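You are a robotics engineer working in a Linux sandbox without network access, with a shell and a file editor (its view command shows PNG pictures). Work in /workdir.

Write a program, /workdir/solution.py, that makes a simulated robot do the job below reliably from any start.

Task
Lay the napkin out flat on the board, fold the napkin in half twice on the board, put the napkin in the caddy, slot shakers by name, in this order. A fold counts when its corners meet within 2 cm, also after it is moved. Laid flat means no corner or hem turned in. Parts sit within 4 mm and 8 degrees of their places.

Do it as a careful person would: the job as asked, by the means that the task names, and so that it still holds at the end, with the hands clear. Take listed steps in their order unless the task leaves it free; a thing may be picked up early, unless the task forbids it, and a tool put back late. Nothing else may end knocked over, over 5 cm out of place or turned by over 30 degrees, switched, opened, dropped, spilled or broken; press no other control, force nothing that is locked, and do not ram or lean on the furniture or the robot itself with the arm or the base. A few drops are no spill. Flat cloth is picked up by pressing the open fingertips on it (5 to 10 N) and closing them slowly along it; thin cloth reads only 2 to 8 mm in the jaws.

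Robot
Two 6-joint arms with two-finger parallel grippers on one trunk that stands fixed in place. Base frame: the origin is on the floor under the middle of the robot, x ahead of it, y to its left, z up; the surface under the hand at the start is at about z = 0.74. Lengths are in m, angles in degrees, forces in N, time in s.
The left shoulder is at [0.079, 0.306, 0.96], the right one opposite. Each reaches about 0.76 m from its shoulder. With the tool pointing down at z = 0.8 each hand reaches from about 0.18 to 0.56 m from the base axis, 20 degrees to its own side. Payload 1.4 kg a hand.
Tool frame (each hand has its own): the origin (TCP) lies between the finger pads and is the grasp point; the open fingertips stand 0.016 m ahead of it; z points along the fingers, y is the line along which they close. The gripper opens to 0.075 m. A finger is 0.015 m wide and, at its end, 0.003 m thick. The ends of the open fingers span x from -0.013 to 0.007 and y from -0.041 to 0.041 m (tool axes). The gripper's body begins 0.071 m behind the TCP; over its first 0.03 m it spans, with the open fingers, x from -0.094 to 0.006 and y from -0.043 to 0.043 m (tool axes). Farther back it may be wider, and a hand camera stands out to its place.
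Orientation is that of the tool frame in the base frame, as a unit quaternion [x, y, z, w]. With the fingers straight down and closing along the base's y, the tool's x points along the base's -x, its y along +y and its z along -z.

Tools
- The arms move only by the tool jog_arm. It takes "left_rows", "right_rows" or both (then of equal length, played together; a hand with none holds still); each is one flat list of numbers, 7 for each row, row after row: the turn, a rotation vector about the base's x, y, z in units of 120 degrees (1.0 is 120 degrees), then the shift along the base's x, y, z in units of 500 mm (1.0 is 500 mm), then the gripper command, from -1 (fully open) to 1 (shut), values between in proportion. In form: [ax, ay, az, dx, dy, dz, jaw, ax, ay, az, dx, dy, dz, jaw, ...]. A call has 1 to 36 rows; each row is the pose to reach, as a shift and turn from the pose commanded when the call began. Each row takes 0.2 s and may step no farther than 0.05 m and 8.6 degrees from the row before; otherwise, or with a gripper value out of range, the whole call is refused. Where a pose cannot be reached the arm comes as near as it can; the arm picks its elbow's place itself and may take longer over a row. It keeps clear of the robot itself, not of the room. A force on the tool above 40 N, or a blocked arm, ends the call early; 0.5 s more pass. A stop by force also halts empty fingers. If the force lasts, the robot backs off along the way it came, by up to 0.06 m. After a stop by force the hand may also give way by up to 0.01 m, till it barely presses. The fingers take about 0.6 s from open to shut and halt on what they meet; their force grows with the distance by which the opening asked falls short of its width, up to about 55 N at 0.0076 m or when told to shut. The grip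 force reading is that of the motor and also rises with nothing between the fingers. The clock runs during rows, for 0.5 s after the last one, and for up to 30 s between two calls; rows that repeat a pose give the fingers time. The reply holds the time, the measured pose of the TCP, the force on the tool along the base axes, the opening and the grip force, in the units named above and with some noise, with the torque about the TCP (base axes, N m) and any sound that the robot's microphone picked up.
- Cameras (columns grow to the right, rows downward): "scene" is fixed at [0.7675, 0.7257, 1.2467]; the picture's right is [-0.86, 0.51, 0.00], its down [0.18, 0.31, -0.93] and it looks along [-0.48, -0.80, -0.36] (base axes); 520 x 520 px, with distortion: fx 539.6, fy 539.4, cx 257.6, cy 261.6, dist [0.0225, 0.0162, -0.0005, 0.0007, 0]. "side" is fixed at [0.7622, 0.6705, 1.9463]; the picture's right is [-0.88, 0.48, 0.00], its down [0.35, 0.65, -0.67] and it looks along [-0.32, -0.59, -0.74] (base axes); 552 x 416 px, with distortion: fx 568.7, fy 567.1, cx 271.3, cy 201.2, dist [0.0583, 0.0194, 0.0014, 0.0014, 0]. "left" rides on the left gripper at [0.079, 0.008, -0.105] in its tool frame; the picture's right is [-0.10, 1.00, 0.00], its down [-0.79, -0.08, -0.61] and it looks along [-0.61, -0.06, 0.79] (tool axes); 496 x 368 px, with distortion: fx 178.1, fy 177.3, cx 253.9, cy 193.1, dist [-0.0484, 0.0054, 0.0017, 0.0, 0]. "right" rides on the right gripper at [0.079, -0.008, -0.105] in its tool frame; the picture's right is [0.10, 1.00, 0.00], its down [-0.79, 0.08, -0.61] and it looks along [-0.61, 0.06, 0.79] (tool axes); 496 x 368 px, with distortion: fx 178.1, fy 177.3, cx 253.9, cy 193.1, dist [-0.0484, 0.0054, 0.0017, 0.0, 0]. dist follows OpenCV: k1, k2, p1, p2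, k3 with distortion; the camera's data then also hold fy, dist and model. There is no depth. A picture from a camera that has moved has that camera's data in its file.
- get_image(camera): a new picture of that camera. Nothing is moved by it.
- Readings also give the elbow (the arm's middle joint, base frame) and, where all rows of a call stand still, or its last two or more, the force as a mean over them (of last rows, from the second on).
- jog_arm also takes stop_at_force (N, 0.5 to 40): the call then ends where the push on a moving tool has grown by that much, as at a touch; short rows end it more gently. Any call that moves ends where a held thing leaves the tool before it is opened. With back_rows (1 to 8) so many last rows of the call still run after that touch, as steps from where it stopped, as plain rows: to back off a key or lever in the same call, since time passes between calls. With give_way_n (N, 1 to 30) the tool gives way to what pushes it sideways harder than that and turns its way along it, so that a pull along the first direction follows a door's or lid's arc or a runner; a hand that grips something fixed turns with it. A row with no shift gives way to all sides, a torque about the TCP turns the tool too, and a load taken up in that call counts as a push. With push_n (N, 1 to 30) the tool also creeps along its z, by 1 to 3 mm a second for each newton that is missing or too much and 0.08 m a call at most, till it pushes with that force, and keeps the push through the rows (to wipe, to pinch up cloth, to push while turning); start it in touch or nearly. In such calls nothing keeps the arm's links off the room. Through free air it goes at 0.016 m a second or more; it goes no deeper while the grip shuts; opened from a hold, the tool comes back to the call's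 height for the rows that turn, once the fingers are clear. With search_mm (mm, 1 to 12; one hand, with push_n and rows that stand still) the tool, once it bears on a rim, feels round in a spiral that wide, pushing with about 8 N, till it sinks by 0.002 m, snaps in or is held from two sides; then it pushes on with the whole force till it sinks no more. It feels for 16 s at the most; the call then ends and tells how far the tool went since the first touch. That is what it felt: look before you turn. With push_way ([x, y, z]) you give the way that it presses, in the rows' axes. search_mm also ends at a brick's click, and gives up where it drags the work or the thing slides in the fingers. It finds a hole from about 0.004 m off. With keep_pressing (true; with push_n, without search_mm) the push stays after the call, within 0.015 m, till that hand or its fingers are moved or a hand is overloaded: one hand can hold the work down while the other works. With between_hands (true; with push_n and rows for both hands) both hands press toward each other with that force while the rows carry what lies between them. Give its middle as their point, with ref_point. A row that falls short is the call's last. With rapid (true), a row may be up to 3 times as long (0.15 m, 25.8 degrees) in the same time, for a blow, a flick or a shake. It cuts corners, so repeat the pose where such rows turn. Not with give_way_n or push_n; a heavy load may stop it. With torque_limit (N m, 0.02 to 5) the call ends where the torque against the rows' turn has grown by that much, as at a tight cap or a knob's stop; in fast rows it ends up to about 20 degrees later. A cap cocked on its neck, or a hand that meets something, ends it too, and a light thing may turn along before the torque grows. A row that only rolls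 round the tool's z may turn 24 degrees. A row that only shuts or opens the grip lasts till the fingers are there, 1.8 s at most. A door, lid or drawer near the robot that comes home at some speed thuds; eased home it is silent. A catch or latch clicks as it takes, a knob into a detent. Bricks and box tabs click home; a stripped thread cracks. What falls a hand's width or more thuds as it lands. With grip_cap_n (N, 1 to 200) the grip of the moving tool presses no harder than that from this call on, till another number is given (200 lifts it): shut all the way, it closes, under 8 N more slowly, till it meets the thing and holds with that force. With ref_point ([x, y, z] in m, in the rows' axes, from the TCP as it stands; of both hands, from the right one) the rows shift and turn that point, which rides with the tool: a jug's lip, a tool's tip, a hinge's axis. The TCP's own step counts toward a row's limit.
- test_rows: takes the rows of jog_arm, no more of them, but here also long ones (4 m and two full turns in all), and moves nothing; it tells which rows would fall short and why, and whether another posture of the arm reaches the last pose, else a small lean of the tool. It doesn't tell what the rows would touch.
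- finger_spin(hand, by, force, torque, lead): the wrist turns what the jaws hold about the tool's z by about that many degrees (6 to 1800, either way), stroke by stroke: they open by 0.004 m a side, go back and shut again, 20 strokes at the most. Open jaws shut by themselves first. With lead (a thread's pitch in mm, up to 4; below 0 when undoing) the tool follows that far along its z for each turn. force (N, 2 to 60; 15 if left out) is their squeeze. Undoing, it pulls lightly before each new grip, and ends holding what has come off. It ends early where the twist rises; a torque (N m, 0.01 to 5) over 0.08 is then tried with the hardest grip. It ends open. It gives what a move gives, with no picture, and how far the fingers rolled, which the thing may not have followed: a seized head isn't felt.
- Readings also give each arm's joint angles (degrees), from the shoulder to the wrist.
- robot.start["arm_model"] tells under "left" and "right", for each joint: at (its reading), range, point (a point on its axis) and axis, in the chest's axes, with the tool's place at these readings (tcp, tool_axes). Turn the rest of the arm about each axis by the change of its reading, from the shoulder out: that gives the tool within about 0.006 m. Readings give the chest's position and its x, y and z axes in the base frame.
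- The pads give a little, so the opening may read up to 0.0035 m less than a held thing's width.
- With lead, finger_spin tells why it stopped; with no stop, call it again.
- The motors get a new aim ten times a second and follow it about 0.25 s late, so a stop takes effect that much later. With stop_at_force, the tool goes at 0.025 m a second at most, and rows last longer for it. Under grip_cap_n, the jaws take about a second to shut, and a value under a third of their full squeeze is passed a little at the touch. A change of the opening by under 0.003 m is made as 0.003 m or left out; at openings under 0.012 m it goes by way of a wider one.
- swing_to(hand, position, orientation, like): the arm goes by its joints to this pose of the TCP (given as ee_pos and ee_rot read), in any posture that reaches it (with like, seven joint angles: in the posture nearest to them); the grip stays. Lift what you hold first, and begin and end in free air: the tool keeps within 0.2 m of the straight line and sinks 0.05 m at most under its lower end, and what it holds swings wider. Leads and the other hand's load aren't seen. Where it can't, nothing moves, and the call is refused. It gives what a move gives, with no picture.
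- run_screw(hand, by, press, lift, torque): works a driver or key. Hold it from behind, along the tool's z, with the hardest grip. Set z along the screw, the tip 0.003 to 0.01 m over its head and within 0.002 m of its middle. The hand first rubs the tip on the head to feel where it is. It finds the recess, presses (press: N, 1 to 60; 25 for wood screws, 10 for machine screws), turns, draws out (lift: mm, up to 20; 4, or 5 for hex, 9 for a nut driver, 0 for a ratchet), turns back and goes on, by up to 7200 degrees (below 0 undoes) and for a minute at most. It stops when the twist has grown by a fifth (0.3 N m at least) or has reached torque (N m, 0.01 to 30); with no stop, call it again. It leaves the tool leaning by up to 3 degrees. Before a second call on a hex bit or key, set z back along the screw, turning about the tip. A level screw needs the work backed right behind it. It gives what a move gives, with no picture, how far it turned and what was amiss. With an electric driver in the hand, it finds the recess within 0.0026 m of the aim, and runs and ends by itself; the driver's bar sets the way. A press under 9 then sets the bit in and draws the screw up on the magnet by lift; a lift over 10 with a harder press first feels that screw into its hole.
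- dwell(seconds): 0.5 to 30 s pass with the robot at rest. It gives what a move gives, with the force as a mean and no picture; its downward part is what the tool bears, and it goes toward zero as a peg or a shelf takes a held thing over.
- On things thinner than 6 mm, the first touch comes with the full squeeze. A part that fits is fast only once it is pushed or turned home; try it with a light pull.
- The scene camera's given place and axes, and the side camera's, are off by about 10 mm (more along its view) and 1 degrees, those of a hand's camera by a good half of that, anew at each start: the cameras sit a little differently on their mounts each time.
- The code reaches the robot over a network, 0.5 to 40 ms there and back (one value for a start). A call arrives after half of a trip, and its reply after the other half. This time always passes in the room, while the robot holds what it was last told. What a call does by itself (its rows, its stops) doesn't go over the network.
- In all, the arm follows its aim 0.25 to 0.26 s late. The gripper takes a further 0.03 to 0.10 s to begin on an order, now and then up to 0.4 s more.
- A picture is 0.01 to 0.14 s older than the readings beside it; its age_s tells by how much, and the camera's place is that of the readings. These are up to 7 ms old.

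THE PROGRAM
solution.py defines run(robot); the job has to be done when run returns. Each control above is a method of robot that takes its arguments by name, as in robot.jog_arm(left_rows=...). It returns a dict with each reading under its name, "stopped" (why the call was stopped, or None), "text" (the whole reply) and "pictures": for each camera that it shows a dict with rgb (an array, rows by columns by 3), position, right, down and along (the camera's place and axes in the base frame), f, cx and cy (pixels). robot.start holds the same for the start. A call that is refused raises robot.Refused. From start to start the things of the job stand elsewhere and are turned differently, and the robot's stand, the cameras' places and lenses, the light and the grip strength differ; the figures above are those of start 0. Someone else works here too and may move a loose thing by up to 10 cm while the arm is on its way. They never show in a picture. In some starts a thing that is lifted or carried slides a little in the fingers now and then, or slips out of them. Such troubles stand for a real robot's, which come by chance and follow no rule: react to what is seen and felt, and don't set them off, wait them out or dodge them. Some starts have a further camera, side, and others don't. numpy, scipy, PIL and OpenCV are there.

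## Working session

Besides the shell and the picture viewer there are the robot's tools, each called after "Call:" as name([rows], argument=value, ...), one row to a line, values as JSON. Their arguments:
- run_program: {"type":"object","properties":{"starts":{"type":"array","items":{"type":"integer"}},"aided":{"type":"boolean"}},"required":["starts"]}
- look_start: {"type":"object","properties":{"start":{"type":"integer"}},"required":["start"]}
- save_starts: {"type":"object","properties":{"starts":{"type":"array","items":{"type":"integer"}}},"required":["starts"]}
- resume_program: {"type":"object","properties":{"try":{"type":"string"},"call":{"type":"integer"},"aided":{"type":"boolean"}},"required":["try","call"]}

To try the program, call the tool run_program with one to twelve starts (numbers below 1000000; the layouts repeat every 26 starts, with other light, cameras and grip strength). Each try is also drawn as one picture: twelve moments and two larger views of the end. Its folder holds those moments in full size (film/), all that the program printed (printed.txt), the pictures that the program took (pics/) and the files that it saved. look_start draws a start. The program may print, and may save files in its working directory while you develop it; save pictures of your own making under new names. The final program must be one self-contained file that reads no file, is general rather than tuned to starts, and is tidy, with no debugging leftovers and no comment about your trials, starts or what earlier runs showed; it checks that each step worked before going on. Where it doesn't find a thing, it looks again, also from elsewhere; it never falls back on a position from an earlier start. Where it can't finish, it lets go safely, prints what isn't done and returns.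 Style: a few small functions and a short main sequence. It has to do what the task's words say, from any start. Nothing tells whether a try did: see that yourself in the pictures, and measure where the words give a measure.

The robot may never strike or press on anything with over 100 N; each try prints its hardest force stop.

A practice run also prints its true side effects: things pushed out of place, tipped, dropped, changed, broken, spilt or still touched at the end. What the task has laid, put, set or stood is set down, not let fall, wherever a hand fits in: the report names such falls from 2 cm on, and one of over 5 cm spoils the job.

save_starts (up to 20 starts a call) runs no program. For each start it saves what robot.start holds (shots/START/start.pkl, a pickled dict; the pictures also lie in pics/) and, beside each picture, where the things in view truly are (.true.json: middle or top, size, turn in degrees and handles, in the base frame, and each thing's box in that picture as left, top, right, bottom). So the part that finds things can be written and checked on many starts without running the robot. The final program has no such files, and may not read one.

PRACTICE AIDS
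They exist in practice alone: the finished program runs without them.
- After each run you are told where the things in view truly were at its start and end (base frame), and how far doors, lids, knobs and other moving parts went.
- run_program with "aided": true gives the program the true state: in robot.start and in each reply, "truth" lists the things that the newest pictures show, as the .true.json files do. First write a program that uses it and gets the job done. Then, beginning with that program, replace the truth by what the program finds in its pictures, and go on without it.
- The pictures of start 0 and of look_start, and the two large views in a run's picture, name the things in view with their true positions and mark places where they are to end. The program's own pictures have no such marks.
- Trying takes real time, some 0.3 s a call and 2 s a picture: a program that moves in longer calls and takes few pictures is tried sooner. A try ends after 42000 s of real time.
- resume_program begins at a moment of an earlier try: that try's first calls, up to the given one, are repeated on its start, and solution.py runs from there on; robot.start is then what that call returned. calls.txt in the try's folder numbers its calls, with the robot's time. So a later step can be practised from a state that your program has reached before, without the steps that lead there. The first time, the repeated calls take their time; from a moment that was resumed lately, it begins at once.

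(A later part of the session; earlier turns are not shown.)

```bash
cd /workdir; cat parts/10_geometry.py parts/40_rig.py
```

```text
"""Lay a napkin flat, fold it twice, put it in the caddy and slot the shakers by name."""
import cv2
import numpy as np
from scipy import ndimage
from scipy.optimize import linear_sum_assignment
from scipy.spatial.transform import Rotation

HANDS = ("left", "right")
AHEAD, LEFT, UP = np.eye(3)
TABLE_Z = 0.74
BOARD_SIZE = np.array([0.38, 0.40, 0.022])
CADDY_SIZE = np.array([0.33, 0.26, 0.03])
COMPARTMENT_MIDDLE = np.array([-0.036, 0.0, 0.006])
NAPKIN_SIDE = 0.318
CORNER_SIGNS = np.array([[1, 1, 0], [-1, 1, 0], [-1, -1, 0], [1, -1, 0]])      # anticlockwise from the far left
BOARD_Z = TABLE_Z + BOARD_SIZE[2]
CLEAR_Z = 0.88                                     # fingertips at this height pass over everything
PLATFORM_EDGE = np.array([0.165, 0.0, 0.875])      # the upper front edge of the robot's own platform
FULL_OPENING = 0.075
TIP = np.array([0.0, 0.0, 0.016])                  # between the fingertips, in tool axes
FINGER_POINT = np.array([0.004, 0.039, 0.016])     # the point of an open finger that its camera sees
CAMERA_PLACE = np.array([0.079, 0.0, -0.105])


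class Unfinished(Exception):
    """A step could not be done."""


# ---------------------------------------------------------------- geometry

def unit(v):
    v = np.asarray(v, float)
    return v / (np.linalg.norm(v, axis=-1, keepdims=True) + 1e-12)


def at_height(xy, z):
    return np.array([xy[0], xy[1], z])


def turn(rotvec):
    return cv2.Rodrigues(np.asarray(rotvec, float))[0]


def rotvec_of(R):
    return Rotation.from_matrix(R).as_rotvec()


def direction(degrees):
    return np.array([np.cos(np.radians(degrees)), np.sin(np.radians(degrees)), 0.0])


def heading_of(v):
    return np.degrees(np.arctan2(v[1], v[0]))


def wrap(degrees, period=360):
    return (degrees + period / 2) % period - period / 2


def pose(position, R=None):
    T = np.eye(4)
    T[:3, 3] = position
    if R is not None:
        T[:3, :3] = R
    return T


def apply(T, points):
    return np.asarray(points, float) @ T[:3, :3].T + T[:3, 3]


def shifted(T, step):
    return pose(T[:3, 3] + step, T[:3, :3])


def nudged(T, twist):
    return pose(T[:3, 3] + twist[:3], turn(twist[3:]) @ T[:3, :3])


def leaned(T, rotvec):
    """The tool turned about its fingertips."""
    R = turn(rotvec) @ T[:3, :3]
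    return pose(apply(T, TIP) - R @ TIP, R)


def yawed(degrees):
    return turn(np.radians(degrees) * UP)


def tool_pose(point, heading, tilt=0.0, held=TIP):
    """The tool with its point `held` at `point`, its fingers leaning by `tilt` toward `heading`."""
    R = yawed(heading) @ turn([0, -np.radians(tilt), 0]) @ np.diag([-1.0, 1.0, -1.0])
    return pose(point - R @ held, R)


class Arm:
    """The kinematics of one arm, with the errors by which it differs from its readings."""

    JOINTS = [0, 1, 3, 4, 5, 6]
    # Spread of: joint offsets, sag of three joints, shift and lean of the base, shift and turn of the camera.
    ERROR_SPREAD = np.r_[np.radians([1, 1, 1, 2, 2, 2.5]), [0.02, 0.02, 0.05], [0.006] * 3, [0.008, 0.015],
                         [0.006, 0.006, 0.015], [0.012] * 3]

    def __init__(self, model, chest):
        self.home = np.radians(model["at"])[self.JOINTS]
        self.limits = np.radians(model["range"])[self.JOINTS]
        self.limits[2, 0] = np.radians(33)          # a straighter elbow makes the arm unsteady
        self.points = np.array(model["point"])[self.JOINTS] + chest
        self.axes = unit(np.array(model["axis"])[self.JOINTS])
        self.tool = pose(np.add(model["tcp"], chest), Rotation.from_matrix(np.transpose(model["tool_axes"])).as_matrix())
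        self.base = self.points[0]

    def chain(self, q):
        T, points, axes = np.eye(4), [], []
        for point, axis, angle in zip(self.points, self.axes, q - self.home):
            points.append(apply(T, point))
            axes.append(T[:3, :3] @ axis)
            R = turn(axis * angle)
            T = T @ pose(point - R @ point, R)
        return T @ self.tool, np.array(points), np.array(axes)

    def correction(self, q, errors):
        """The transform from the tool's pose as read to its true pose."""
        read, points, axes = self.chain(q)
        lever = ((points[5] + 0.05 * read[:3, 2] - points[1:4]) * np.cross(axes[1:4], UP)).sum(1)
        true = self.chain(q + errors[:6] + np.r_[0, errors[6:9] * lever, 0, 0])[0]
        R = turn([errors[12], errors[13], 0])
        return pose(self.base - R @ self.base + errors[9:12], R) @ true @ np.linalg.inv(read)

    def solve(self, target, margin=0.03):
        """Joint angles for a pose, and by how far (m) they miss it."""
        offset = target[:3, 3] - self.base
        q = np.array([np.arctan2(offset[1], offset[0]) * self.axes[0, 2], 0.4, 1.4, 1.0, 1.57, 0.0])
        for _ in range(30):
            T, points, axes = self.chain(q)
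            error = np.r_[target[:3, 3] - T[:3, 3], 0.2 * rotvec_of(target[:3, :3] @ T[:3, :3].T)]
            jacobian = np.vstack([np.cross(axes, T[:3, 3] - points).T, 0.2 * axes.T])
            step = np.linalg.solve(jacobian.T @ jacobian + 2e-4 * np.eye(6), jacobian.T @ error)
            moved = np.clip(q + step * min(1, 0.6 / (np.abs(step).max() + 1e-9)), *(self.limits + [margin, -margin]).T)
            if np.abs(moved - q).max() < 1e-3:
                break
            q = moved
        return q, np.linalg.norm(error)


# ---------------------------------------------------------------- moving and looking

def between(A, B, share):
    step = rotvec_of(B[:3, :3] @ A[:3, :3].T)
    return nudged(A, share * np.r_[B[:3, 3] - A[:3, 3], step])


def other(hand):
    return HANDS[hand == "left"]


def side_of(hand):
    return 1 if hand == "left" else -1


class Rig:
    """The robot, commanded and read in true poses."""

    def __init__(self, robot):
        self.robot, self.reading = robot, robot.start
        self.world = World(robot.start)
        self.openings = {hand: robot.start[hand + "_finger_gap"] for hand in HANDS}
        self.loads = {}                             # points round what a hand holds, in its tool axes
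        self.aims = {}                              # the pose, as read, that each hand was last sent to
        self.busy = set()                           # hands that hold cloth
        self.whites = {name: white_of(View(picture)) for name, picture in robot.start["pictures"].items()}

    def joints(self, hand):
        return np.radians(self.reading[hand + "_joint angles"])[Arm.JOINTS]

    def read_pose(self, hand):
        return pose(self.reading[hand + "_ee_pos"], Rotation.from_quat(self.reading[hand + "_ee_rot"]).as_matrix())

    def tool(self, hand):
        return self.world.correction(hand, self.joints(hand)) @ self.read_pose(hand)

    def tip(self, hand):
        return apply(self.tool(hand), TIP)

    def gap(self, hand):
        return self.reading[hand + "_finger_gap"]

    def bearing(self, hand, point):
        return heading_of(np.subtract(point[:2], self.world.arms[hand].base[:2]))

    def distance(self, hand, point):
        return np.linalg.norm(np.subtract(point[:2], self.world.arms[hand].base[:2]))

    def as_read(self, hand, target):
        """The reading that belongs to a true pose."""
        return np.linalg.inv(self.world.correction(hand, self.world.arms[hand].solve(target)[0])) @ target

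    def reaches(self, hand, target):
        return self.world.arms[hand].solve(self.as_read(hand, target), 0.06)[1] < 0.001

    def eased(self, hand, target):
        """The pose, leaned about the fingertips by as little as brings it within reach and clear of the arm's base."""
        tip = apply(target, TIP)
        outward = direction(self.bearing(hand, tip))
        axis, crowding = np.cross(outward, UP), min((0.21 - self.distance(hand, tip)) / 0.05, 1)
        if crowding > 0 and tip[2] < 0.92:
            return leaned(target, -axis * max(np.radians(24) * crowding + np.arcsin(target[:3, 2] @ outward), 0))
        poses = (leaned(target, axis * lean) for lean in np.radians(np.arange(0, 85, 3)))
        return next((T for T in poses if self.reaches(hand, T)), target)

    def allows(self, hand, target):
        """Whether the hand can take this pose without leaning."""
        return self.reaches(hand, target) and np.allclose(self.eased(hand, target), target)

    def jog(self, steps, **options):
        """Plays rows of (shift and turn, opening) for each hand; returns why they ended early, if they did."""
        rows = {}
        for hand, hand_steps in steps.items():
            rows[hand + "_rows"] = [float(value) for twist, opening in hand_steps for value in
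                                    (*np.degrees(twist[3:]) / 120, *twist[:3] / 0.5, 1 - 2 * min(opening / FULL_OPENING, 1))]
            self.openings[hand] = hand_steps[-1][1]
        self.reading = self.robot.jog_arm(**rows, **options)
        return self.reading["stopped"]

    def go(self, paths, speed=0.2, held_back=False, **options):
        """Moves the hands together through their poses; returns why the move was stopped, if it was.

        What the last move fell short by is made up for, unless the hands are `held_back` by taut cloth.
        """
        paths = {hand: [self.aims[hand] if held_back else self.read_pose(hand)] +
                 [self.as_read(hand, self.eased(hand, T)) for T in np.reshape(path, (-1, 4, 4))] for hand, path in paths.items()}
        self.aims.update({hand: path[-1] for hand, path in paths.items()})
        poses = {hand: [] for hand in paths}
        for k in range(1, len(next(iter(paths.values())))):
            legs = {hand: path[k - 1:k + 1] for hand, path in paths.items()}
            count = max(max(np.linalg.norm((B - A)[:3, 3]) / (0.2 * speed),
                            np.linalg.norm(rotvec_of(B[:3, :3] @ A[:3, :3].T)) / 0.135) for A, B in legs.values())
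            for hand, (A, B) in legs.items():
                poses[hand] += [between(A, B, share) for share in np.linspace(0, 1, int(count) + 2)[1:]]
        origins = {hand: path[0] for hand, path in paths.items()}
        while next(iter(poses.values())):
            steps = {}
            for hand, A in origins.items():
                part, poses[hand] = poses[hand][:36], poses[hand][36:]
                steps[hand] = [(np.r_[(T - A)[:3, 3], rotvec_of(T[:3, :3] @ A[:3, :3].T)], self.openings[hand])
                               for T in part]
                origins[hand] = part[-1]
            if self.jog(steps, **options):
                return self.reading["stopped"]
            if "out of reach" in self.reading["text"] and any(
                    np.linalg.norm((self.read_pose(hand) - T)[:3, 3]) > 0.02 for hand, T in origins.items()):
                return "out of reach"
        return None

    def have_room(self, targets):
        """Whether the arms, from where they are, get to these poses without meeting the robot or each other."""
        rows = {}
        for hand, T in targets.items():
            A, B = self.read_pose(hand), self.as_read(hand, T)
            rows[hand + "_rows"] = [*np.degrees(rotvec_of(B[:3, :3] @ A[:3, :3].T)) / 120, *(B - A)[:3, 3] / 0.5, 0.0]
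        return "would meet" not in self.robot.test_rows(**rows)["text"]

    def settle(self, targets, tolerance=0.0015, tries=3):
        """Takes out what the joints' friction leaves of a move."""
        for _ in range(tries):
            off = {hand: T for hand, T in targets.items() if np.linalg.norm((self.tool(hand) - T)[:3, 3]) > tolerance}
            if not off or self.go(off):
                break

    def grip(self, openings, rows=1, wait=0, **options):
        """Changes the openings evenly over so many rows, with the hands at rest."""
        steps = {hand: [(np.zeros(6), value) for value in
                        np.r_[[self.openings[hand]] * wait, np.linspace(self.openings[hand], opening, rows + 1)[1:]]]
                 for hand, opening in openings.items()}
        return self.jog(steps, **options)

    def rise(self, hands, height, speed=0.15):
        """Lifts the fingertips of these hands straight up to this height."""
        low = {hand: height - self.tip(hand)[2] for hand in hands if self.tip(hand)[2] < height - 0.005}
        return low and self.go({hand: shifted(self.tool(hand), step * UP) for hand, step in low.items()}, speed)

    def rest_pose(self, hand):
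        heading = 45 * side_of(hand)
        return tool_pose(at_height(self.world.arms[hand].base + 0.3 * direction(heading), 0.97), heading)

    def travel(self, targets, height=CLEAR_Z):
        """Takes hands to their poses above all that stands on the table; a free hand without one makes way."""
        hands, paths = [hand for hand in HANDS if hand not in self.busy], {}
        self.rise(hands, height)
        for hand in hands:
            T = targets.get(hand, self.rest_pose(hand))
            above = self.eased(hand, shifted(T, max(height - apply(T, TIP)[2], 0) * UP))
            paths[hand] = [self.halfway(hand, above), above, T]
        return self.go(paths)

    def halfway(self, hand, target):
        """The pose halfway to the target, with the wrist turned the way that its joints allow."""
        arm = self.world.arms[hand]
        R = arm.chain((self.joints(hand) + arm.solve(target)[0]) / 2)[0][:3, :3]
        return pose((self.tip(hand) + apply(target, TIP)) / 2 - R @ TIP, R)

    def nearer(self, point):
        return min(HANDS, key=lambda hand: self.distance(hand, point))

    def view_of(self, name, picture):
        view = View(picture)
        view.rgb /= self.whites[name]
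        return view

    def picture(self, hand, margin):
        """A picture from a hand's camera, posed as far as the arm's errors are known."""
        view = self.view_of(hand, self.robot.get_image(camera=hand)["pictures"][hand])
        view.given_pose, view.tool_in_camera = view.pose, np.linalg.inv(view.pose) @ self.read_pose(hand)
        view.pose = view.pose @ self.world.mount(hand)
        view.hide_gripper(self.read_pose(hand), self.gap(hand), margin)
        if hand in self.loads:
            view.hide(apply(self.read_pose(hand), self.loads[hand]), 8)
        view.pose = self.world.correction(hand, self.joints(hand)) @ view.pose
        return view

    def look(self, hand, rough=False):
        """A picture from a hand's camera, with its true pose."""
        view = self.picture(hand, 10 if rough else 3)
        view.edge_counts = self.world.register(hand, view, self.joints(hand), rough)
        view.tool = view.pose @ np.linalg.inv(self.world.mount(hand)) @ view.tool_in_camera
        return view

    def viewing_pose(self, hand, point, height, heading):
        """A pose from which the hand's camera sees the point well clear of the fingers."""
        for tilt in range(0, 50, 5):
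            for z in (height, height - 0.03):
                T = tool_pose(at_height(point, z), heading, tilt, held=np.zeros(3))
                ray, camera = T[:3, :3] @ unit([-0.25, 0, 0.97]), apply(T, CAMERA_PLACE)
                T = shifted(T, point - camera - ray * (point[2] - camera[2]) / ray[2])
                T = shifted(T, max(PLATFORM_EDGE[0] + 0.02 - apply(T, CAMERA_PLACE)[0], 0) * AHEAD)
                if self.reaches(hand, T):
                    return T
        return T

    def look_at(self, hand, point, height, heading, rough=False):
        self.travel({hand: self.viewing_pose(hand, point, height, heading)})
        return self.look(hand, rough)


def board_top(rig):
    return shifted(rig.world.frame("board"), BOARD_SIZE[2] * UP)


def compartment(rig):
    return rig.world.frame("caddy") @ pose(COMPARTMENT_MIDDLE)


def place_roughly(rig, views):
    """Finds the board under the napkin and the caddy beside it; returns whether both were found."""
    napkin = find_checks(views)
    board = None if napkin is None else find_rectangle(views, is_board, BOARD_SIZE, napkin, 0.15)
    caddy = None if board is None else find_rectangle(views, is_caddy, CADDY_SIZE, board, 0.55)
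    if caddy is not None:
        rig.world.reset("board", board)
        rig.world.reset("caddy", caddy)
    return caddy is not None


def survey(rig):
    """Finds board and caddy, and calibrates both arms on them."""
    views = [rig.view_of(name, picture) for name, picture in rig.robot.start["pictures"].items()]
    for aim in ((0.42, 0.2), (0.42, -0.2), (0.42, 0.45), (0.42, -0.5), None):
        if place_roughly(rig, views):
            break
        if aim is None:
            raise Unfinished("board and caddy are not to be seen")
        hand = rig.nearer(aim)
        rig.travel({hand: rig.viewing_pose(hand, at_height(aim, BOARD_Z), 1.0, 0)})
        views.append(rig.picture(hand, 10))
    first = rig.nearer(board_top(rig)[:3, 3])
    for hand in (first, other(first)):
        middle = board_top(rig)[:3, 3]
        bearing = rig.bearing(hand, middle)
        rig.travel({hand: rig.viewing_pose(hand, middle, 1.0, 0.7 * bearing)})
        if hand == first:
            place_roughly(rig, [rig.picture(hand, 10)] + views[:1])
        seen = [rig.look(hand, rough=True), rig.look_at(hand, middle, 0.93, bearing / 2 - 35, rough=True)]
        rig.world.register_fingers(hand, seen[0], np.max([view.rgb.max(2) for view in seen], axis=0))
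        rig.look_at(hand, middle, 0.95, bearing / 2 + 35)
```

```bash
cd /workdir; cat parts/50_napkin_sight.py parts/60_cloth.py
```

```text
# ---------------------------------------------------------------- seeing the napkin

def disc(radius):
    return cv2.getStructuringElement(cv2.MORPH_ELLIPSE, (2 * radius + 1,) * 2)


def reshape_mask(mask, operation, radius):
    return cv2.morphologyEx(mask.astype(np.uint8), operation, disc(radius)) > 0


def fit_line(points):
    """The direction of the line through these points and a point on it, as four numbers."""
    return cv2.fitLine(points[:, :2].astype(np.float32), cv2.DIST_L2, 0, 0.01, 0.01).ravel()


def cloth_on_board(rgb, on_board):
    """The share of cloth at each cell of a picture, by how much of the wood's yellow is missing."""
    red, yellow = tones(rgb)[1:]
    checks = reshape_mask(is_check(rgb) | on_board & (red > 0.2 + 1.5 * np.abs(yellow)), cv2.MORPH_OPEN, 2)
    near = reshape_mask(checks, cv2.MORPH_DILATE, 28)
    yellow = (rgb[..., 1] - rgb[..., 2]) / (rgb[..., 0] + 4)
    if not checks.any() or not (on_board & ~near).any():
        return np.zeros(checks.shape)
    wood, cloth = np.median(yellow[on_board & ~near]), np.median(yellow[checks])
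    share = np.clip((wood - yellow) / (wood - cloth), 0, 1)
    return np.where(on_board, share * near, reshape_mask(checks, cv2.MORPH_CLOSE, 14))


class Napkin:
    """The outline of the napkin, in steps of a millimetre, and its four corners, anticlockwise from the far left."""

    def __init__(self, mask, grid, z):
        contours = cv2.findContours(mask.astype(np.uint8), cv2.RETR_EXTERNAL, cv2.CHAIN_APPROX_NONE)[0]
        contour = max(contours, key=cv2.contourArea)
        self.area = cv2.contourArea(contour) * grid.step ** 2 / NAPKIN_SIDE ** 2
        points = ndimage.gaussian_filter1d(grid.place(contour[:, 0, ::-1]), 2, axis=0, mode="wrap")
        run = np.r_[0, np.cumsum(np.linalg.norm(np.diff(points, axis=0), axis=1))]
        marks = np.arange(0, run[-1], 0.001)
        self.outline = np.c_[np.interp(marks, run, points[:, 0]), np.interp(marks, run, points[:, 1]), np.full(len(marks), z)]
        self.middle = at_height(grid.place(np.argwhere(mask).mean(0)), z)
        self.yaw = wrap(-cv2.minAreaRect(contour)[2], 90)
        self.axis = heading_of(np.linalg.eigh(np.cov(np.argwhere(mask).T))[1][:, 1])
        self.marks = [np.argmax(self.outline @ direction(self.yaw + angle)) for angle in (45, 135, -135, -45)]
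        self.corners = self.outline[self.marks]

    def farthest(self, way):
        return self.outline[np.argmax(self.outline @ way)]

    def stretch(self, start, stop):
        return self.outline[np.arange(start, stop) % len(self.outline)]

    def inward(self, k):
        """The way from a corner into the cloth."""
        return unit(self.stretch(self.marks[k] - 50, self.marks[k] + 50).mean(0) - self.corners[k])

    def side_middle(self, k):
        middle = (self.corners[k] + self.corners[(k + 1) % 4]) / 2
        return self.outline[np.linalg.norm(self.outline - middle, axis=1).argmin()]

    def sides(self):
        """The lengths of the left, near, right and far side."""
        return np.linalg.norm(np.roll(self.corners, -1, 0) - self.corners, axis=1)

    def bluntness(self, k):
        """By how much a corner falls short of the point where its two hems would meet."""
        lines = [fit_line(self.stretch(self.marks[k] + a, self.marks[k] + b)) for a, b in ((-70, -25), (25, 70))]
        steps = np.linalg.lstsq(np.c_[lines[0][:2], -lines[1][:2]], lines[1][2:] - lines[0][2:], rcond=None)[0]
        return (self.corners[k, :2] - lines[0][2:] - steps[0] * lines[0][:2]) @ self.inward(k)[:2]

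    def shortfalls(self):
        return np.maximum(NAPKIN_SIDE - self.sides(), 0)

    def flaws(self):
        """How much cloth seems to be missing at each corner."""
        return self.shortfalls() + np.roll(self.shortfalls(), 1) + [2 * abs(self.bluntness(k)) for k in range(4)]

    def is_flat(self):
        return self.area > 0.93 and self.shortfalls().max() < 0.016 and max(map(self.bluntness, range(4))) < 0.01


def napkin_on_board(rig, views):
    board = board_top(rig)
    grid = Grid(board[:3, 3], BOARD_SIZE + 0.2, 0.001)
    on_board = (np.abs((grid.xy - board[:2, 3]) @ board[:2, :2]) < BOARD_SIZE[:2] / 2 - 0.005).all(-1)
    total, weights = np.zeros(grid.shape), np.full(grid.shape, 1e-9)
    for view in views:
        rgb, seen = grid.picture(view, BOARD_Z + 0.002)
        weight = seen / (((grid.xy - view.place[:2]) ** 2).sum(-1) + (view.place[2] - BOARD_Z) ** 2) ** 2
        total += weight * cloth_on_board(rgb * seen[..., None], on_board & seen)
        weights += weight
    mask = reshape_mask(total / weights > 0.55, cv2.MORPH_OPEN, 3)
    return Napkin(mask, grid, BOARD_Z) if mask.sum() > 8000 else None


def see_napkin(rig):
    """Looks at the near and the far half of the board, with the other hand too if that shows no napkin."""
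    rig.world.loosen()
    board = board_top(rig)
    hand = rig.nearer(board[:3, 3])
    for hand in (hand, other(hand)):
        rig.openings[hand] = 0.0
        napkin = napkin_on_board(rig, [rig.look_at(hand, apply(board, x * AHEAD), 0.96, 0) for x in (-0.085, 0.09)])
        if napkin:
            return napkin
    raise Unfinished("the napkin is not to be seen on the board")


# ---------------------------------------------------------------- handling the napkin

SOFT_CORNERS = np.array([0, 0.025, 0, 0.02])       # the weave lets two opposite corners tuck under more easily


def pressing(newtons):
    return {"push_n": newtons, "push_way": [0, 0, -1]}


class Pinch:
    """Two places for the open fingertips; `share` is how much of the way between them the first finger goes."""

    def __init__(self, first, second, facing, share=0.5):
        self.first, self.tilt = first, 0
        self.middle, self.across = (first + second) / 2, unit((second - first) * [1, 1, 0])
        self.bite, self.slope = np.linalg.norm(second - first), np.arcsin(unit(second - first)[2])
        self.heading = facing + wrap(heading_of(self.across) + 90 - facing, 180)
        self.drift = (share - 0.5) * self.across

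    def pose(self, rig, hand):
        """The most upright pose for this pinch that the arm reaches."""
        slide = 0.00025 * direction(self.heading)           # how far pressed fingers slide for each degree of tilt
        poses = [leaned(tool_pose(self.middle - more * slide, self.heading, self.tilt + more), self.slope * np.cross(self.across, UP))
                 for more in range(0, 48 - self.tilt, 3)]
        return next((T for T in poses if rig.reaches(hand, T) and rig.reaches(hand, shifted(T, 0.04 * UP))),
                    rig.eased(hand, poses[0]))

    def rows(self, openings):
        """Rows in which the jaws go through these openings while the fingers keep to their shares."""
        return [(np.r_[self.drift * (openings[0] - opening), 0, 0, 0], opening) for opening in openings[1:]]


def hem_pinch(hem, outward, depth, facing, slope=0.004):
    """One finger holds the cloth down; the other, on the bare board, pushes all layers of the hem up to it."""
    return Pinch(hem - depth * outward + slope * UP, hem + 0.012 * outward, facing, share=0)


def pleat(corner, inward, facing, inset, bite):
    """Both fingers, on the bare board beside a corner, push its two hems together."""
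    middle, across = corner + inset * inward, np.cross(inward, UP)
    return Pinch(middle - bite / 2 * across, middle + bite / 2 * across, facing)


def level(rig, hands, rows=10):
    """Presses the open fingertips down and rocks each hand toward its finger that bears nothing yet."""
    rig.grip({hand: rig.openings[hand] for hand in hands}, rows=rows, **pressing(9))
    axes = {hand: rig.read_pose(hand)[:3, 0] for hand in hands}
    gains, before = np.ones(len(axes)), 0
    for _ in range(7):
        torques = np.array([axis @ rig.reading[hand + "_torque"] for hand, axis in axes.items()])
        rocked(rig, axes)
        if np.abs(torques).max() < 0.05:
            break
        gains, before = np.where(torques * before < 0, 0.6, 1) * gains, torques
        rocks = gains * np.clip(0.11 * torques, -0.022, 0.022)
        rig.jog({hand: [(np.r_[0, 0, 0, rock * axes[hand]], rig.openings[hand])] * 2 for hand, rock in zip(axes, rocks)}, **pressing(9))


def pick_up(rig, pinches, height=0.024):
    """Presses the fingertips on the cloth and closes them; returns whether every hand holds some."""
    board = board_top(rig)
    poses = {hand: pinch.pose(rig, hand) for hand, pinch in pinches.items()}
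    rig.openings.update({hand: pinch.bite for hand, pinch in pinches.items()})
    if rig.travel({hand: shifted(T, 0.05 * UP) for hand, T in poses.items()}):
        return False
    views = [rig.look(hand) for hand in pinches]
    above = {hand: shifted(board_top(rig) @ np.linalg.inv(board) @ T, 0.013 * UP) for hand, T in poses.items()}
    if rig.go(above, 0.1):
        return False
    rig.settle(above)
    level(rig, pinches)
    steps = np.r_[np.linspace(1, 0, int(max(pinch.bite for pinch in pinches.values()) / 0.0042) + 1), 0, 0, 0]
    if rig.jog({hand: pinch.rows(pinch.bite * steps) for hand, pinch in pinches.items()}, **pressing(7)):
        rig.grip(dict.fromkeys(pinches, 0.0), rows=3)
    rig.jog({hand: [(np.r_[0.01 * k * UP, 0, 0, 0], 0.0) for k in (1, 2)] for hand in pinches})
    rig.rise(pinches, BOARD_Z + height, 0.05)
    rig.busy |= set(pinches)
    return holds_cloth(rig, pinches)


def holds_cloth(rig, hands):
    return all(0.0006 < rig.gap(hand) < 0.01 for hand in hands)


def let_go(rig, pinches, height=CLEAR_Z):
    """Brings what the hands still hold down to the board, opens the jaws the way they closed and lifts them away."""
    high = [hand for hand in pinches if holds_cloth(rig, [hand]) and rig.tip(hand)[2] > BOARD_Z + 0.045]
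    if high:
        rig.go({hand: shifted(rig.tool(hand), onto_board(rig, rig.tip(hand), 0.03) + 0.012 * UP - rig.tip(hand)) for hand in high}, 0.1)
    shut = {hand: pinch for hand, pinch in pinches.items() if rig.openings[hand] == 0}
    if shut:
        rig.jog({hand: pinch.rows(np.r_[0, np.linspace(0.013, pinch.bite, 5), pinch.bite]) for hand, pinch in shut.items()})
    rig.rise(pinches, height, 0.1)
    rig.busy -= set(pinches)


def onto_board(rig, point, margin):
    """The nearest point of the board's top that keeps this margin to its edges."""
    board, play = board_top(rig), BOARD_SIZE[:2] / 2 - margin
    return apply(board, [*np.clip(apply(np.linalg.inv(board), at_height(point, BOARD_Z))[:2], -play, play), 0])


def all_on_board(rig, points, margin):
    return all(np.linalg.norm(onto_board(rig, point, margin) - point) < 1e-4 for point in points)


def place_on_board(rig, size, wished):
    """The frame of the place nearest to `wished` where a cloth of this size lies well on the board."""
    return pose(onto_board(rig, wished, np.divide(size, 2) + 0.016), board_top(rig)[:3, :3])


def stroke(rig, start, end):
    """Presses the shut fingertips on the cloth and slides it over the board."""
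    hand = min(HANDS, key=lambda hand: max(rig.distance(hand, start), rig.distance(hand, end)))
    far = max(start, end, key=lambda point: rig.distance(hand, point))
    heading = 0 if rig.distance(hand, far) < 0.58 else rig.bearing(hand, far) - 90 * side_of(hand)
    above = {hand: shifted(rig.eased(hand, tool_pose(far + 0.015 * UP, heading)), start - far)}
    rig.openings[hand] = 0.0
    if not rig.travel(above):
        rig.settle(above, 0.002)
        rig.grip({hand: 0.0}, rows=8, **pressing(5))
        for share in (1, 0.7):
            if rig.go({hand: shifted(rig.tool(hand), share * (end - rig.tip(hand)) * [1, 1, 0])}, 0.06, **pressing(3)):
                break
    rig.rise([hand], BOARD_Z + 0.03, 0.08)


def draw_corners_out(rig, napkin):
    """Draws each corner that needs it to its place on the board, the farthest first; returns the napkin as it then lies."""
    waiting = np.ones(4)
    for _ in range(4):
        place = place_on_board(rig, NAPKIN_SIDE + 0.01, (0.42, 0))
        local = apply(np.linalg.inv(place), napkin.corners) * CORNER_SIGNS
        missing = waiting * np.linalg.norm(np.maximum(NAPKIN_SIDE / 2 - local[:, :2], 0), axis=1)
        k = missing.argmax()
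        if missing[k] < 0.009:
            break
        start = onto_board(rig, napkin.corners[k] + 0.016 * napkin.inward(k), 0.008)
        stroke(rig, start, apply(place, CORNER_SIGNS[k] * (NAPKIN_SIDE / 2 - 0.01)))
        napkin, waiting[k] = see_napkin(rig), 0
    return napkin


def unroll_corner(rig, napkin, k):
    """Slides the cloth inward from beside a corner, so that what is tucked under there rolls out."""
    hems = [unit(napkin.corners[(k + step) % 4] - napkin.corners[k]) for step in (1, -1)]
    way = unit((napkin.shortfalls()[[k, k - 1]] + 0.015) @ hems)
    start = napkin.corners[k] + 0.035 * (hems[0] + hems[1]) + 0.02 * way
    stroke(rig, start, start + 0.09 * way)


def lay_flat(rig):
    """Spreads the napkin by its corners till it lies flat; returns it as it lies."""
    napkin, unrolled = see_napkin(rig), np.zeros(4)
    for attempt in range(10):
        napkin = draw_corners_out(rig, napkin)
        if napkin.is_flat() and all_on_board(rig, napkin.corners, 0.006):
            return napkin
        if napkin.area > 0.8 or attempt > 1:
            k = np.argmax(napkin.flaws() + SOFT_CORNERS - 0.012 * unrolled)
            unroll_corner(rig, napkin, k)
            napkin, unrolled[k] = see_napkin(rig), unrolled[k] + 1
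    raise Unfinished("the napkin does not lie flat")
```

```bash
cd /workdir; cat parts/62_folds.py; cat exp/wrap.py; cat exp/base.py; cat dev/debug.py; cat build.sh
```

```text
# ---------------------------------------------------------------- folding

HEM_X = 0.255                                      # a hem nearer to the robot than this is hard to pinch
STRIP_SIZE = np.array([NAPKIN_SIDE, NAPKIN_SIDE / 2])
# The way of the held hem, ahead and up from where it is to end: the cloth hangs free, then its lower half is laid down.
HANGING = np.array([-0.09, 0, 0.335])
LANDING = np.array([[-0.065, 0, 0.3], [0.005, 0, 0.255], [0.07, 0, 0.195], [0.13, 0, 0.14]])
TURNED_BACK = np.array([0.09, 0, 0.115])
LOWERING = np.array([[[0.06, 0, 0.095], [0.03, 0, 0.07]], [[0.012, 0, 0.035], [0, 0, 0.012]]])


def push_away(rig, napkin):
    """Slides the flat napkin till both hands have room at its near hem; returns it as it lies."""
    for _ in range(3):
        short = HEM_X - napkin.corners[1:3, 0].min()
        if short < 0.01:
            break
        start = onto_board(rig, napkin.side_middle(3) - 0.07 * AHEAD, short + 0.03)
        stroke(rig, start, start + (short + 0.01) * AHEAD)
        napkin = see_napkin(rig)
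    return napkin


def hem_frame(left, right):
    """The frame at the middle of a near hem, from its corners."""
    return pose((left + right) / 2, yawed(heading_of(left - right) - 90))


def near_hem(napkin):
    return hem_frame(napkin.farthest(direction(135)), napkin.farthest(direction(-135)))


def near_left_corner(napkin):
    """The frame of that corner of a strip whose near end alone is in view."""
    k = np.argmax(napkin.outline @ direction(150))
    hem = min((napkin.stretch(k + 15, k + 110), napkin.stretch(k - 110, k - 15)), key=lambda points: points[:, 1].mean())
    R = yawed(np.clip(wrap(heading_of(fit_line(hem)) - 90, 180), -20, 20))
    around = napkin.outline - napkin.outline[k]
    beyond = (around[np.linalg.norm(around, axis=1) < 0.04] @ R[:, 1]).max()
    return pose(napkin.outline[k] + beyond / 2 * R[:, 1], R)


def grips_at(rig, frame, tips):
    """The hands as they are turned now, in the axes of this frame, with their fingertips at these points of it."""
    turns = {hand: frame[:3, :3].T @ rig.tool(hand)[:3, :3] for hand in tips}
    return {hand: pose(tips[hand] - R @ TIP, R) for hand, R in turns.items()}


def move_hem(rig, grips, frames, speed, held_back=False):
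    """Takes the held hem through these frames."""
    stopped = rig.go({hand: [frame @ T for frame in frames] for hand, T in grips.items()}, speed, held_back)
    if stopped or not holds_cloth(rig, grips):
        raise Unfinished("the napkin was lost while it was being folded")


def slack(rig, grips):
    """How much closer the hands are to come than these grips, so that the hem between them is just slack."""
    wished = np.linalg.norm(apply(grips["left"], TIP) - apply(grips["right"], TIP))
    return max(wished - np.linalg.norm(rig.tip("left") - rig.tip("right")), 0) + 0.003


def lower_hem(rig, grips, find_frame):
    """Lowers the held hem by sight onto the one on the board; returns the frame of that one."""
    for steps in LOWERING:
        below = napkin_on_board(rig, [rig.look(hand) for hand in HANDS])
        if below is None:
            raise Unfinished("the lower half of the napkin is not to be seen")
        frame = find_frame(below)
        move_hem(rig, grips, [frame @ pose(step) for step in steps], 0.06)
    return frame


def first_fold(rig, napkin):
    """Lifts the flat napkin by its near corners and lays it down doubled; returns whether it was picked up."""
    left, right = napkin.corners[1:3]
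    hem = hem_frame(left, right)
    # The weave gives differently at the two corners: the left is pushed in along its diagonal, the right pleated.
    pinches = {"left": hem_pinch(left, hem[:3, :3] @ direction(135), 0.027, 45, 0),
               "right": pleat(right, hem[:3, :3] @ direction(45), 45, 0.012, 0.045)}
    try:
        if not pick_up(rig, pinches):
            return False
        grips = grips_at(rig, hem, {"left": [0.018, 0.145, 0], "right": [0.0045, -0.145, 0]})
        middle = board_top(rig)[:3, 3]
        place = at_height([max(middle[0] - 0.129, 0.345), middle[1]], BOARD_Z)
        move_hem(rig, grips, [hem @ pose([0.04, 0, 0.17])] + [pose(place + step) for step in (HANGING, *LANDING)], 0.1)
        closer = slack(rig, grips); log("slack1", round(closer * 1000))
        grips = {hand: shifted(T, -side_of(hand) * closer / 2 * LEFT) for hand, T in grips.items()}
        move_hem(rig, grips, [pose(place + TURNED_BACK)], 0.1, held_back=True)
        end = lower_hem(rig, grips, near_hem) @ pose(LOWERING[-1, -1])
        rig.settle({hand: end @ T for hand, T in grips.items()}, 0.002, tries=1); probe("placed")
    finally:
        let_go(rig, pinches)
    return True


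def swivel(rig, strip, axis, goal):
    """Presses two fingertips on the middle of the strip and turns it from this heading to straight ahead."""
    legs = int(abs(axis) / 32) + 1
    shares, path = np.linspace(0, 1, 4 * legs + 1), []
    for share in shares:
        half = np.abs(yawed((1 - share) * axis)[:2, :2]) @ STRIP_SIZE / 2
        middle = onto_board(rig, strip.middle + share * (goal - strip.middle), half + 0.006)
        path.append(np.maximum(middle, [0.24 + half[0], -np.inf, 0]) if share else strip.middle)
    hand = min(HANDS, key=lambda hand: max(rig.distance(hand, point) for point in path))
    headings = rig.bearing(hand, path[2 * legs]) + axis * (0.5 - shares)
    tilt = next((tilt for tilt in range(0, 36, 4) if all(
        rig.reaches(hand, tool_pose(point + 0.01 * UP, heading, tilt)) for point, heading in zip(path, headings))), 36)
    log("swivel", hand, round(axis), "tilt", tilt)
    rig.openings[hand] = 0.06
    above = {hand: tool_pose(path[0] + 0.02 * UP, headings[0], tilt)}
    if not rig.travel(above):
        rig.settle(above, 0.002)
        for k in range(0, 4 * legs, 4):
            level(rig, [hand], 3 if k else 10)
            R, tip = rig.tool(hand)[:3, :3], rig.tip(hand)
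            turns = [yawed(heading - headings[k]) @ R for heading in headings[k + 1:k + 5]]
            rig.go({hand: [pose(at_height(point, tip[2]) - R @ TIP, R) for point, R in zip(path[k + 1:], turns)]}, 0.06, **pressing(7)); swivelled(rig, hand)
    rig.rise([hand], BOARD_Z + 0.04, 0.08)


def turn_strip(rig, strip):
    """Turns the doubled napkin till it points away from the robot, open to the left; returns it as it lies."""
    def stretch(goal):
        turning = min(max(rig.distance(hand, goal), rig.distance(hand, strip.middle)) for hand in HANDS)
        taking = max(rig.distance(hand, goal + [-0.14, side_of(hand) * 0.06, 0]) for hand in HANDS)
        return max(turning, 0.48) + max(taking, 0.48) + 0.05 * abs(goal[1])

    goal = min((onto_board(rig, (0.42, y), np.array([0.18, 0.105])) for y in np.arange(-0.2, 0.21, 0.01)), key=stretch)
    axis = strip.axis % 180
    for _ in range(3):
        swivel(rig, strip, axis, goal)
        strip = see_napkin(rig); result(rig, "turned")
        axis = wrap(strip.axis, 180)
        if abs(axis) < 15 and all_on_board(rig, strip.corners[1:3], 0.012) and strip.corners[1:3, 0].min() > 0.24:
            return strip
    raise Unfinished("the doubled napkin cannot be turned")


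def take_end(rig, strip, pinches):
    """Takes the strip's open corner, leans that hand out of the way and takes the closed one; returns whether both hold."""
    yaw = wrap(strip.axis, 180)
    pinch = pinches["left"] = pleat(strip.corners[1], direction(yaw - 45), -45, *PAR["A"])
    if not pick_up(rig, {"left": pinch}, 0.014) or not 0.0018 <= rig.gap("left") < 0.005:
        return False
    rig.go({"left": leaned(tool_pose(at_height(pinch.middle, BOARD_Z + 0.01), pinch.heading),
                           np.radians(30) * np.cross(direction(-100), UP))}, 0.1)
    outward, corner = direction(yaw - 135), strip.corners[2]
    rig.travel({"right": shifted(hem_pinch(corner, outward, 0.032, -45).pose(rig, "right"), 0.07 * UP)})
    seen = napkin_on_board(rig, [rig.look("right")])
    if seen and np.linalg.norm(seen.farthest(outward) - corner) < 0.045:
        corner = seen.farthest(outward)
    pinches["right"] = hem_pinch(corner, outward, 0.032, -45, 0.002)
    return pick_up(rig, {"right": pinches["right"]}, 0.012)


def second_fold(rig, strip):
    """Lifts the strip by its near end and lays it down doubled; returns whether it was picked up."""
    pinches, start = {}, pose(strip.corners[1], yawed(wrap(strip.axis, 180)))
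    try:
        if not take_end(rig, strip, pinches):
            return False
        probe("heldE")
        tip = np.array(PAR["tip2"])
        grips = grips_at(rig, start, {"left": tip, "right": tip + [0.004, -PAR["span"], 0]})
        upright = {hand: leaned(T, np.radians(-12) * LEFT) for hand, T in grips.items()}
        place = onto_board(rig, (0.41, 0), np.array([0.145, 0.12])) + [-0.055, 0.08, 0]
        landing = [pose(place + step) for step in (HANGING, *LANDING)]
        move_hem(rig, upright, [start @ pose([0.03, 0, 0.15])] + landing, 0.11); landed(rig)
        for _ in range(PAR["lands"] - 1):
            move_hem(rig, upright, [pose(place + [0.01, 0, 0.26]), landing[0]], 0.15, held_back=True); hanging(rig)
            move_hem(rig, upright, landing[1:], 0.12, held_back=True); landed(rig)
        closer = slack(rig, grips); log("slack2", round(closer * 1000))
        grips["right"] = shifted(grips["right"], closer * LEFT)
        move_hem(rig, grips, [pose(place + TURNED_BACK)], 0.1, held_back=True)
        end = lower_hem(rig, grips, near_left_corner) @ pose(LOWERING[-1, -1]); probe("low2")
        let_go(rig, {"right": pinches.pop("right")})
        if PAR["unlean"]:
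            grips["left"] = tool_pose(tip, -45)
        rig.settle({"left": end @ grips["left"]}); probe("placed2")
    finally:
        let_go(rig, pinches)
    return True
AID = [True]
def note(rig, tag, views, napkin=None, point=None):
    C = None
    line = ""
    if SPY[0].truth:
        C = truth("napkin", "own_corners"); B = board_top(rig)[:3, 3]
        err = [int(1000 * np.linalg.norm((C - p)[:, :2], axis=1).min()) for p in napkin.corners] if napkin else None
        line = "z%s open %.2f err %s" % (((C - B)[:, 2] * 1000).round().astype(int), truth("napkin", "lies_open"), np.array(err))
    if napkin: log("@" + tag[:6], line, "A%.2f" % napkin.area, (napkin.sides() * 1000).astype(int), "b%s" % np.array([int(1000 * napkin.bluntness(k)) for k in range(4)]))
    pickle.dump(dict(views=[dict(v.__dict__, rgb=v.rgb.astype(np.float16), free=v.free.astype(np.uint8)) for v in views], state=rig.world.state, C=C, open=truth("napkin", "lies_open") if C is not None else 0), open("k%03d_%s.pkl" % (SPY[0].n, tag), "wb"))
    z = BOARD_Z if point is None else point[2]
    g = Grid(board_top(rig)[:3, 3] if point is None else point, (0.44, 0.44) if point is None else (0.3, 0.3), 0.001); P = [g.picture(v, z + 0.002) for v in views]
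    w = [s * (1e-6 + np.exp(-np.linalg.norm(g.xy - v.place[:2] - [0.05, 0], axis=-1) / 0.01 + 20)) for (c, s), v in zip(P, views)]
    im = np.clip(sum(c * k[..., None] for (c, s), k in zip(P, w)) / (sum(w)[..., None] + 1e-12), 0, 255).astype(np.uint8)[..., ::-1].copy()
    for c in [] if C is None else C: cv2.circle(im, tuple(int(k) for k in g.cell(c)[::-1]), 4, (0, 255, 0), 1)
    for c in napkin.corners if napkin else []: cv2.circle(im, tuple(int(k) for k in g.cell(c)[::-1]), 2, (255, 255, 0), -1)
    cv2.imwrite("s%03d_%s.png" % (SPY[0].n, tag), im[::-1, ::-1]); checkpoint(rig)
TAG = ["start"]
_nob = napkin_on_board
def napkin_on_board(rig, views):
    n = _nob(rig, views); RIG[:] = [rig]; note(rig, TAG[0], views, n); return n
_pick_up = pick_up
ROCK = []
def rocked(rig, axes): ROCK.append([round(float(a @ rig.reading[h + "_torque"]) * 100) for h, a in axes.items()] + [round(rig.reading[h + "_contact_force"][2]) for h in axes])
def pick_up(rig, pinches, *a, **k):
    ROCK[:] = []; ok = _pick_up(rig, pinches, *a, **k); log("rock", np.array(ROCK).T.tolist())
    log("pick", ok, [(h[0], "t%d" % round(np.degrees(np.arccos(-p.pose(rig, h)[2, 2]))), ((rig.tip(h) - p.middle - p.drift * p.bite)[:2] * 1000).round().astype(int).tolist(), rig.gap(h)) for h, p in pinches.items()])
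    return ok
def tagged(name):
    f = globals()[name]
    def g(*a, **k):
        TAG[0] = name[:11]; return f(*a, **k)
    globals()[name] = g
for name in ("draw_corners_out", "unroll_corner", "first_fold", "push_away", "turn_strip", "second_fold"): tagged(name)

PAR = dict(A=(0.02, 0.064), tip2=(0.016, -0.02, 0.003), span=0.118, lands=2, unlean=0)
def mm(v): return (np.asarray(v) * 1000).round().astype(int).tolist()
def swivelled(rig, hand):
    C = truth_now(rig); d = C[1] + C[2] - C[0] - C[3]; log("swiv", round(heading_of(d)), "tq", round(100 * rig.read_pose(hand)[:3, 0] @ rig.reading[hand + "_torque"]), "F", rig.reading[hand + "_contact_force"], "rock", [r[0] for r in ROCK]); ROCK[:] = []
def hanging(rig):
    rig.grip({h: 0.0 for h in HANDS}, rows=2); C = truth_now(rig); log("HANG", mm(C[2] - C[1]))
def landed(rig):
    C = truth_now(rig); log("LAND", mm(C[2] - C[1]), "sep", int(1000 * np.linalg.norm(rig.tip("left") - rig.tip("right")))); TAG[0] = "landed"
    napkin_on_board(rig, [rig.look(hand) for hand in HANDS]); TAG[0] = "second_fold"
def snap2(tag, cam="scene"):
    im = SPY[0].get_image(camera=cam)["pictures"][cam]
    if cam != "scene":
        return cv2.imwrite("s%03d_%s.png" % (SPY[0].n, tag), cv2.resize(im["rgb"][10:330, 94:414], (440, 440))[..., ::-1])
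    v = View(im); u = v.project(truth("napkin", "own_corners").mean(0) + 0.02 * UP).astype(int)
    a = np.pad(im["rgb"], ((120, 120), (120, 120), (0, 0)))[u[1]:u[1] + 240, u[0]:u[0] + 240]
    if a.size: cv2.imwrite("s%03d_%s.png" % (SPY[0].n, tag), cv2.resize(a, (440, 440))[..., ::-1])
def probe(tag):
    rig = RIG[0]; snap2("p" + tag); C = truth("napkin", "own_corners"); B = board_top(rig)[:3, 3]
    log("#" + tag, ((C - B) * 1000).round().astype(int).tolist(), "tips", [((rig.tip(h) - B) * 1000).round().astype(int).tolist() for h in HANDS], [rig.gap(h) for h in HANDS]); return C
def result(rig, tag):
    C = truth_now(rig); D = ((C - board_top(rig)[:3, 3]) * 1000).round().astype(int)
    order = min(([0, 1, 2, 3], [0, 3, 1, 2], [0, 2, 1, 3]), key=lambda o: np.linalg.norm(D[o[0]] - D[o[1]]) + np.linalg.norm(D[o[2]] - D[o[3]]))
    log("=" + tag, D.tolist(), "pairs", [(D[order[k]] - D[order[k + 1]]).tolist() for k in (0, 2)], "spread", spread(C), "open", truth("napkin", "lies_open"), "top", int(1000 * (truth("napkin", "top_z") - BOARD_Z)))

def shaker_truth(rig):
    SPY[0].get_image(camera="scene"); return {t["name"].split()[0]: t for t in SPY[0].truth if t["name"].endswith("shaker")}
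def in_caddy(p):
    c = [t for t in SPY[0].truth + SPY[0].start.get("truth", []) if t["name"] == "caddy"][0]; o = np.array(c["top"]) + [0.036, 0, -0.006] if "top" in c else np.array(c["centre"]) - [0, 0, 0.015]
    return np.array(p) - o
def held_truth():
    S = [t for t in SPY[0].truth if t["name"].endswith("shaker")]
    t = max(S, key=lambda t: t["centre"][2]) if HELD[0] is None else ([t for t in S if t["name"].startswith(HELD[0])] or [None])[0]
    return t and (t["name"][:3], (in_caddy(t["centre"]) * 1000).round().astype(int).tolist(), t["tilt"])
HELD = [None]
def aligned(rig, hand, miss):
    if SPY[0].truth: log("  miss", (miss * 1000).round(1), "true", held_truth(), "gap", rig.gap(hand))
def pressed(rig, hand, h):
    snap2("pressed", hand)
    if SPY[0].truth: log("  pressed %.1f" % (h * 1000), "true", held_truth(), "F", rig.reading[hand + "_contact_force"])
def taken(rig, hand, tilt, name):
    HELD[0] = name; log("taken", hand, tilt, name, hand and rig.gap(hand), hand and hand in rig.loads and (rig.loads[hand][8:].mean(0) * 1000).round(1)); checkpoint(rig)
_look = Rig.look
def look(self, hand, rough=False):
    v = _look(self, hand, rough)
    if TAG[0] == "shakers":
        pickle.dump(dict(view=dict(v.__dict__, rgb=v.rgb.astype(np.float16), free=v.free.astype(np.uint8)), state=self.world.state, hand=hand, truth=SPY[0].truth, load=self.loads.get(hand)), open("v%03d.pkl" % SPY[0].n, "wb"))
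    return v
Rig.look = look
_cbp = cap_by_parallax
def cap_by_parallax(views, near):
    r = _cbp(views, near); log("  cap", None if r is None else ((r - near) * 1000).round(1), None if r is None else round(r[2], 3)); return r
def stage(rig, name, f, *a):
    try: return f(rig, *a)
    except Unfinished as e: log("UNFINISHED", name, e)
def saved_napkin(rig, run, call):
    import glob
    views = []
    for d in pickle.load(open(glob.glob("/workdir/runs/%s_start%d/k%03d_*.pkl" % (run, START, call))[0], "rb"))["views"]:
        v = View.__new__(View); v.__dict__.update(d, rgb=d["rgb"].astype(np.float32), free=d["free"].astype(np.float32)); views.append(v)
    return _nob(rig, views)
def at_call(robot, run, call):
    rig = restore(robot, "/workdir/runs/%s_start%d/cp%03d.pkl" % (run, START, call), START)[0]; log("clock", time.strftime("%H:%M:%S")); return rig
X, Y = np.eye(3)[:2]
START = int(os.getcwd().split("start")[-1].split("_")[0]) if "start" in os.getcwd() else 0
def state(rig, tag, cams=()):
    for c in cams or ("scene",):
        im = SPY[0].get_image(camera=c)["pictures"][c]["rgb"]
        if cams: cv2.imwrite("s%03d_%s_%s.png" % (SPY[0].n, tag, c), im[..., ::-1])
    C = truth("napkin", "own_corners"); B = truth("board", "top")
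    d = lambda i, j: int(round(1000 * np.linalg.norm(C[i] - C[j])))
    log("@" + tag, ((C - B) * 1000).round().astype(int).tolist(), "sides", [d(0, 1), d(1, 2), d(2, 3), d(3, 0)], "diag", [d(0, 2), d(1, 3)],
        "open", truth("napkin", "lies_open"), "top", int(1000 * (truth("napkin", "top_z") - BOARD_Z)))
    return C
def resumed(robot, run, k):
    import glob
    return restore(robot, sorted(glob.glob("/workdir/runs/%s_start%d/cp*.pkl" % (run, START)))[k], START)[0]
def variant():
    L = open("/workdir/tmp/queue.txt").read().split("\n"); open("/workdir/tmp/queue.txt", "w").write("\n".join(L[1:]))
    log("variant", L[0]); return eval("dict(" + L[0] + ")")
def spread(C):
    return int(1000 * max(np.linalg.norm(a - b) for a in C for b in C))

def truth_now(rig):
    SPY[0].get_image(camera="scene"); return truth("napkin", "own_corners")
def pairs(rig, tag):
    """corners relative to the board, in the order far-left, near-left, near-right, far-right of the flat napkin"""
    C = truth_now(rig)[[1, 2, 3, 0]]; D = ((C - board_top(rig)[:3, 3]) * 1000).round().astype(int)
    log("#" + tag, D.tolist(), "L", (D[0] - D[1]).tolist(), "R", (D[3] - D[2]).tolist(), "spread", spread(C)); return C


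# ---- development only
import pickle, os, time, sys, traceback
np.set_printoptions(suppress=True, linewidth=200, precision=3)
class Spy:
    def __init__(s, robot):
        s.r, s.start, s.Refused, s.n = robot, robot.start, robot.Refused, 0
        s.truth = robot.start.get("truth"); s.calls = []; s.t = 0; s.boards = [t for t in s.truth or [] if t["name"] == "board"]
    def __getattr__(s, name):
        def call(**kw):
            if s.t > CAP[0]: raise TimeoutError("cap")
            r = getattr(s.r, name)(**kw); s.n += 1; s.t = r.get("t", s.t)
            if r.get("truth"): s.truth = r["truth"]
            s.boards = s.boards or [t for t in s.truth or [] if t["name"] == "board"]
            if r.get("stopped"): log("STOPPED", r["stopped"])
            for k in r:
                if "out of reach" in k or "short" in k: log(k, r[k])
            s.calls.append((name, kw, {k: v for k, v in r.items() if k != "pictures"}))
            return r
        return call
SPY = [None]; CAP = [1500]
def log(*a):
    with open("log.txt", "a") as f: print("[%d %.0fs]" % (SPY[0].n, SPY[0].t), *a, file=f)
def truth(name, key="centre"):
    v = np.array([t[key] for t in SPY[0].truth if t["name"] == name and key in t][0])
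    if RIG and key in ("centre", "top", "own_corners", "corners"):
        b = [t for t in SPY[0].boards if "yaw" in t][0]
        v = apply(RIG[0].world.frame("board") @ np.linalg.inv(pose([*b.get("top", b.get("centre"))[:2], TABLE_Z], turn(np.radians(b["yaw"] + 90) * UP))), v)
    return v
RIG = []; LIGHT = [None]
def snap(tag, cams=("scene",)):
    for c in cams:
        if c in ("side",) and c not in SIDE: continue
        im = SPY[0].get_image(camera=c)["pictures"][c]["rgb"]
        cv2.imwrite("s%03d_%s_%s.png" % (SPY[0].n, tag, c), im[..., ::-1])
    t = [t for t in SPY[0].truth or [] if t["name"] == "napkin"]
    if t: log("snap", tag, t[0]["own_corners"], {k: v for k, v in t[0].items() if k not in ("own_corners", "corners", "name")})
SIDE = ["side"]
def keep(tag, obj):
    pickle.dump(obj.__dict__ if isinstance(obj, View) else obj, open("k%03d_%s.pkl" % (SPY[0].n, tag), "wb"))
def checkpoint(rig, **extra):
    pickle.dump(({k: v for k, v in rig.__dict__.items() if k not in ("robot", "world")}, rig.world.state, rig.world.covariance, dict(extra, start=LIGHT[0], boards=SPY[0].boards)), open("cp%03d.pkl" % SPY[0].n, "wb"))
    log("checkpoint")
def restore(robot, path, start):
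    class R0: pass
    d, state, covariance, extra = pickle.load(open(path, "rb"))
    r0 = R0(); r0.start = extra.get("start") or pickle.load(open("/workdir/shots/%d/start.pkl" % start, "rb")); LIGHT[0] = dict(r0.start, pictures={})
    rig = Rig(r0); rig.world.state, rig.world.covariance = state, covariance
    if extra.get("boards"): SPY[0].boards = extra["boards"]
    rig.__dict__.update(d); rig.robot = robot
    RIG[:] = [rig]
    if 'left_ee_pos' in robot.start: rig.reading = robot.start
    return rig, extra
def run(robot):
    SPY[0] = Spy(robot); LIGHT[0] = dict(robot.start, pictures={})
    try: experiment(SPY[0])
    except Exception: log(traceback.format_exc())
    finally: pickle.dump(SPY[0].calls, open("calls.pkl", "wb"))
#!/bin/bash
# usage: build.sh [experiment file]; without one, builds the plain program
cd /workdir
if [ -n "$1" ]; then cat parts/*.py dev/debug.py "$@" > solution.py; else cat parts/*.py > solution.py; fi
python3 -m py_compile solution.py && wc -l solution.py
```

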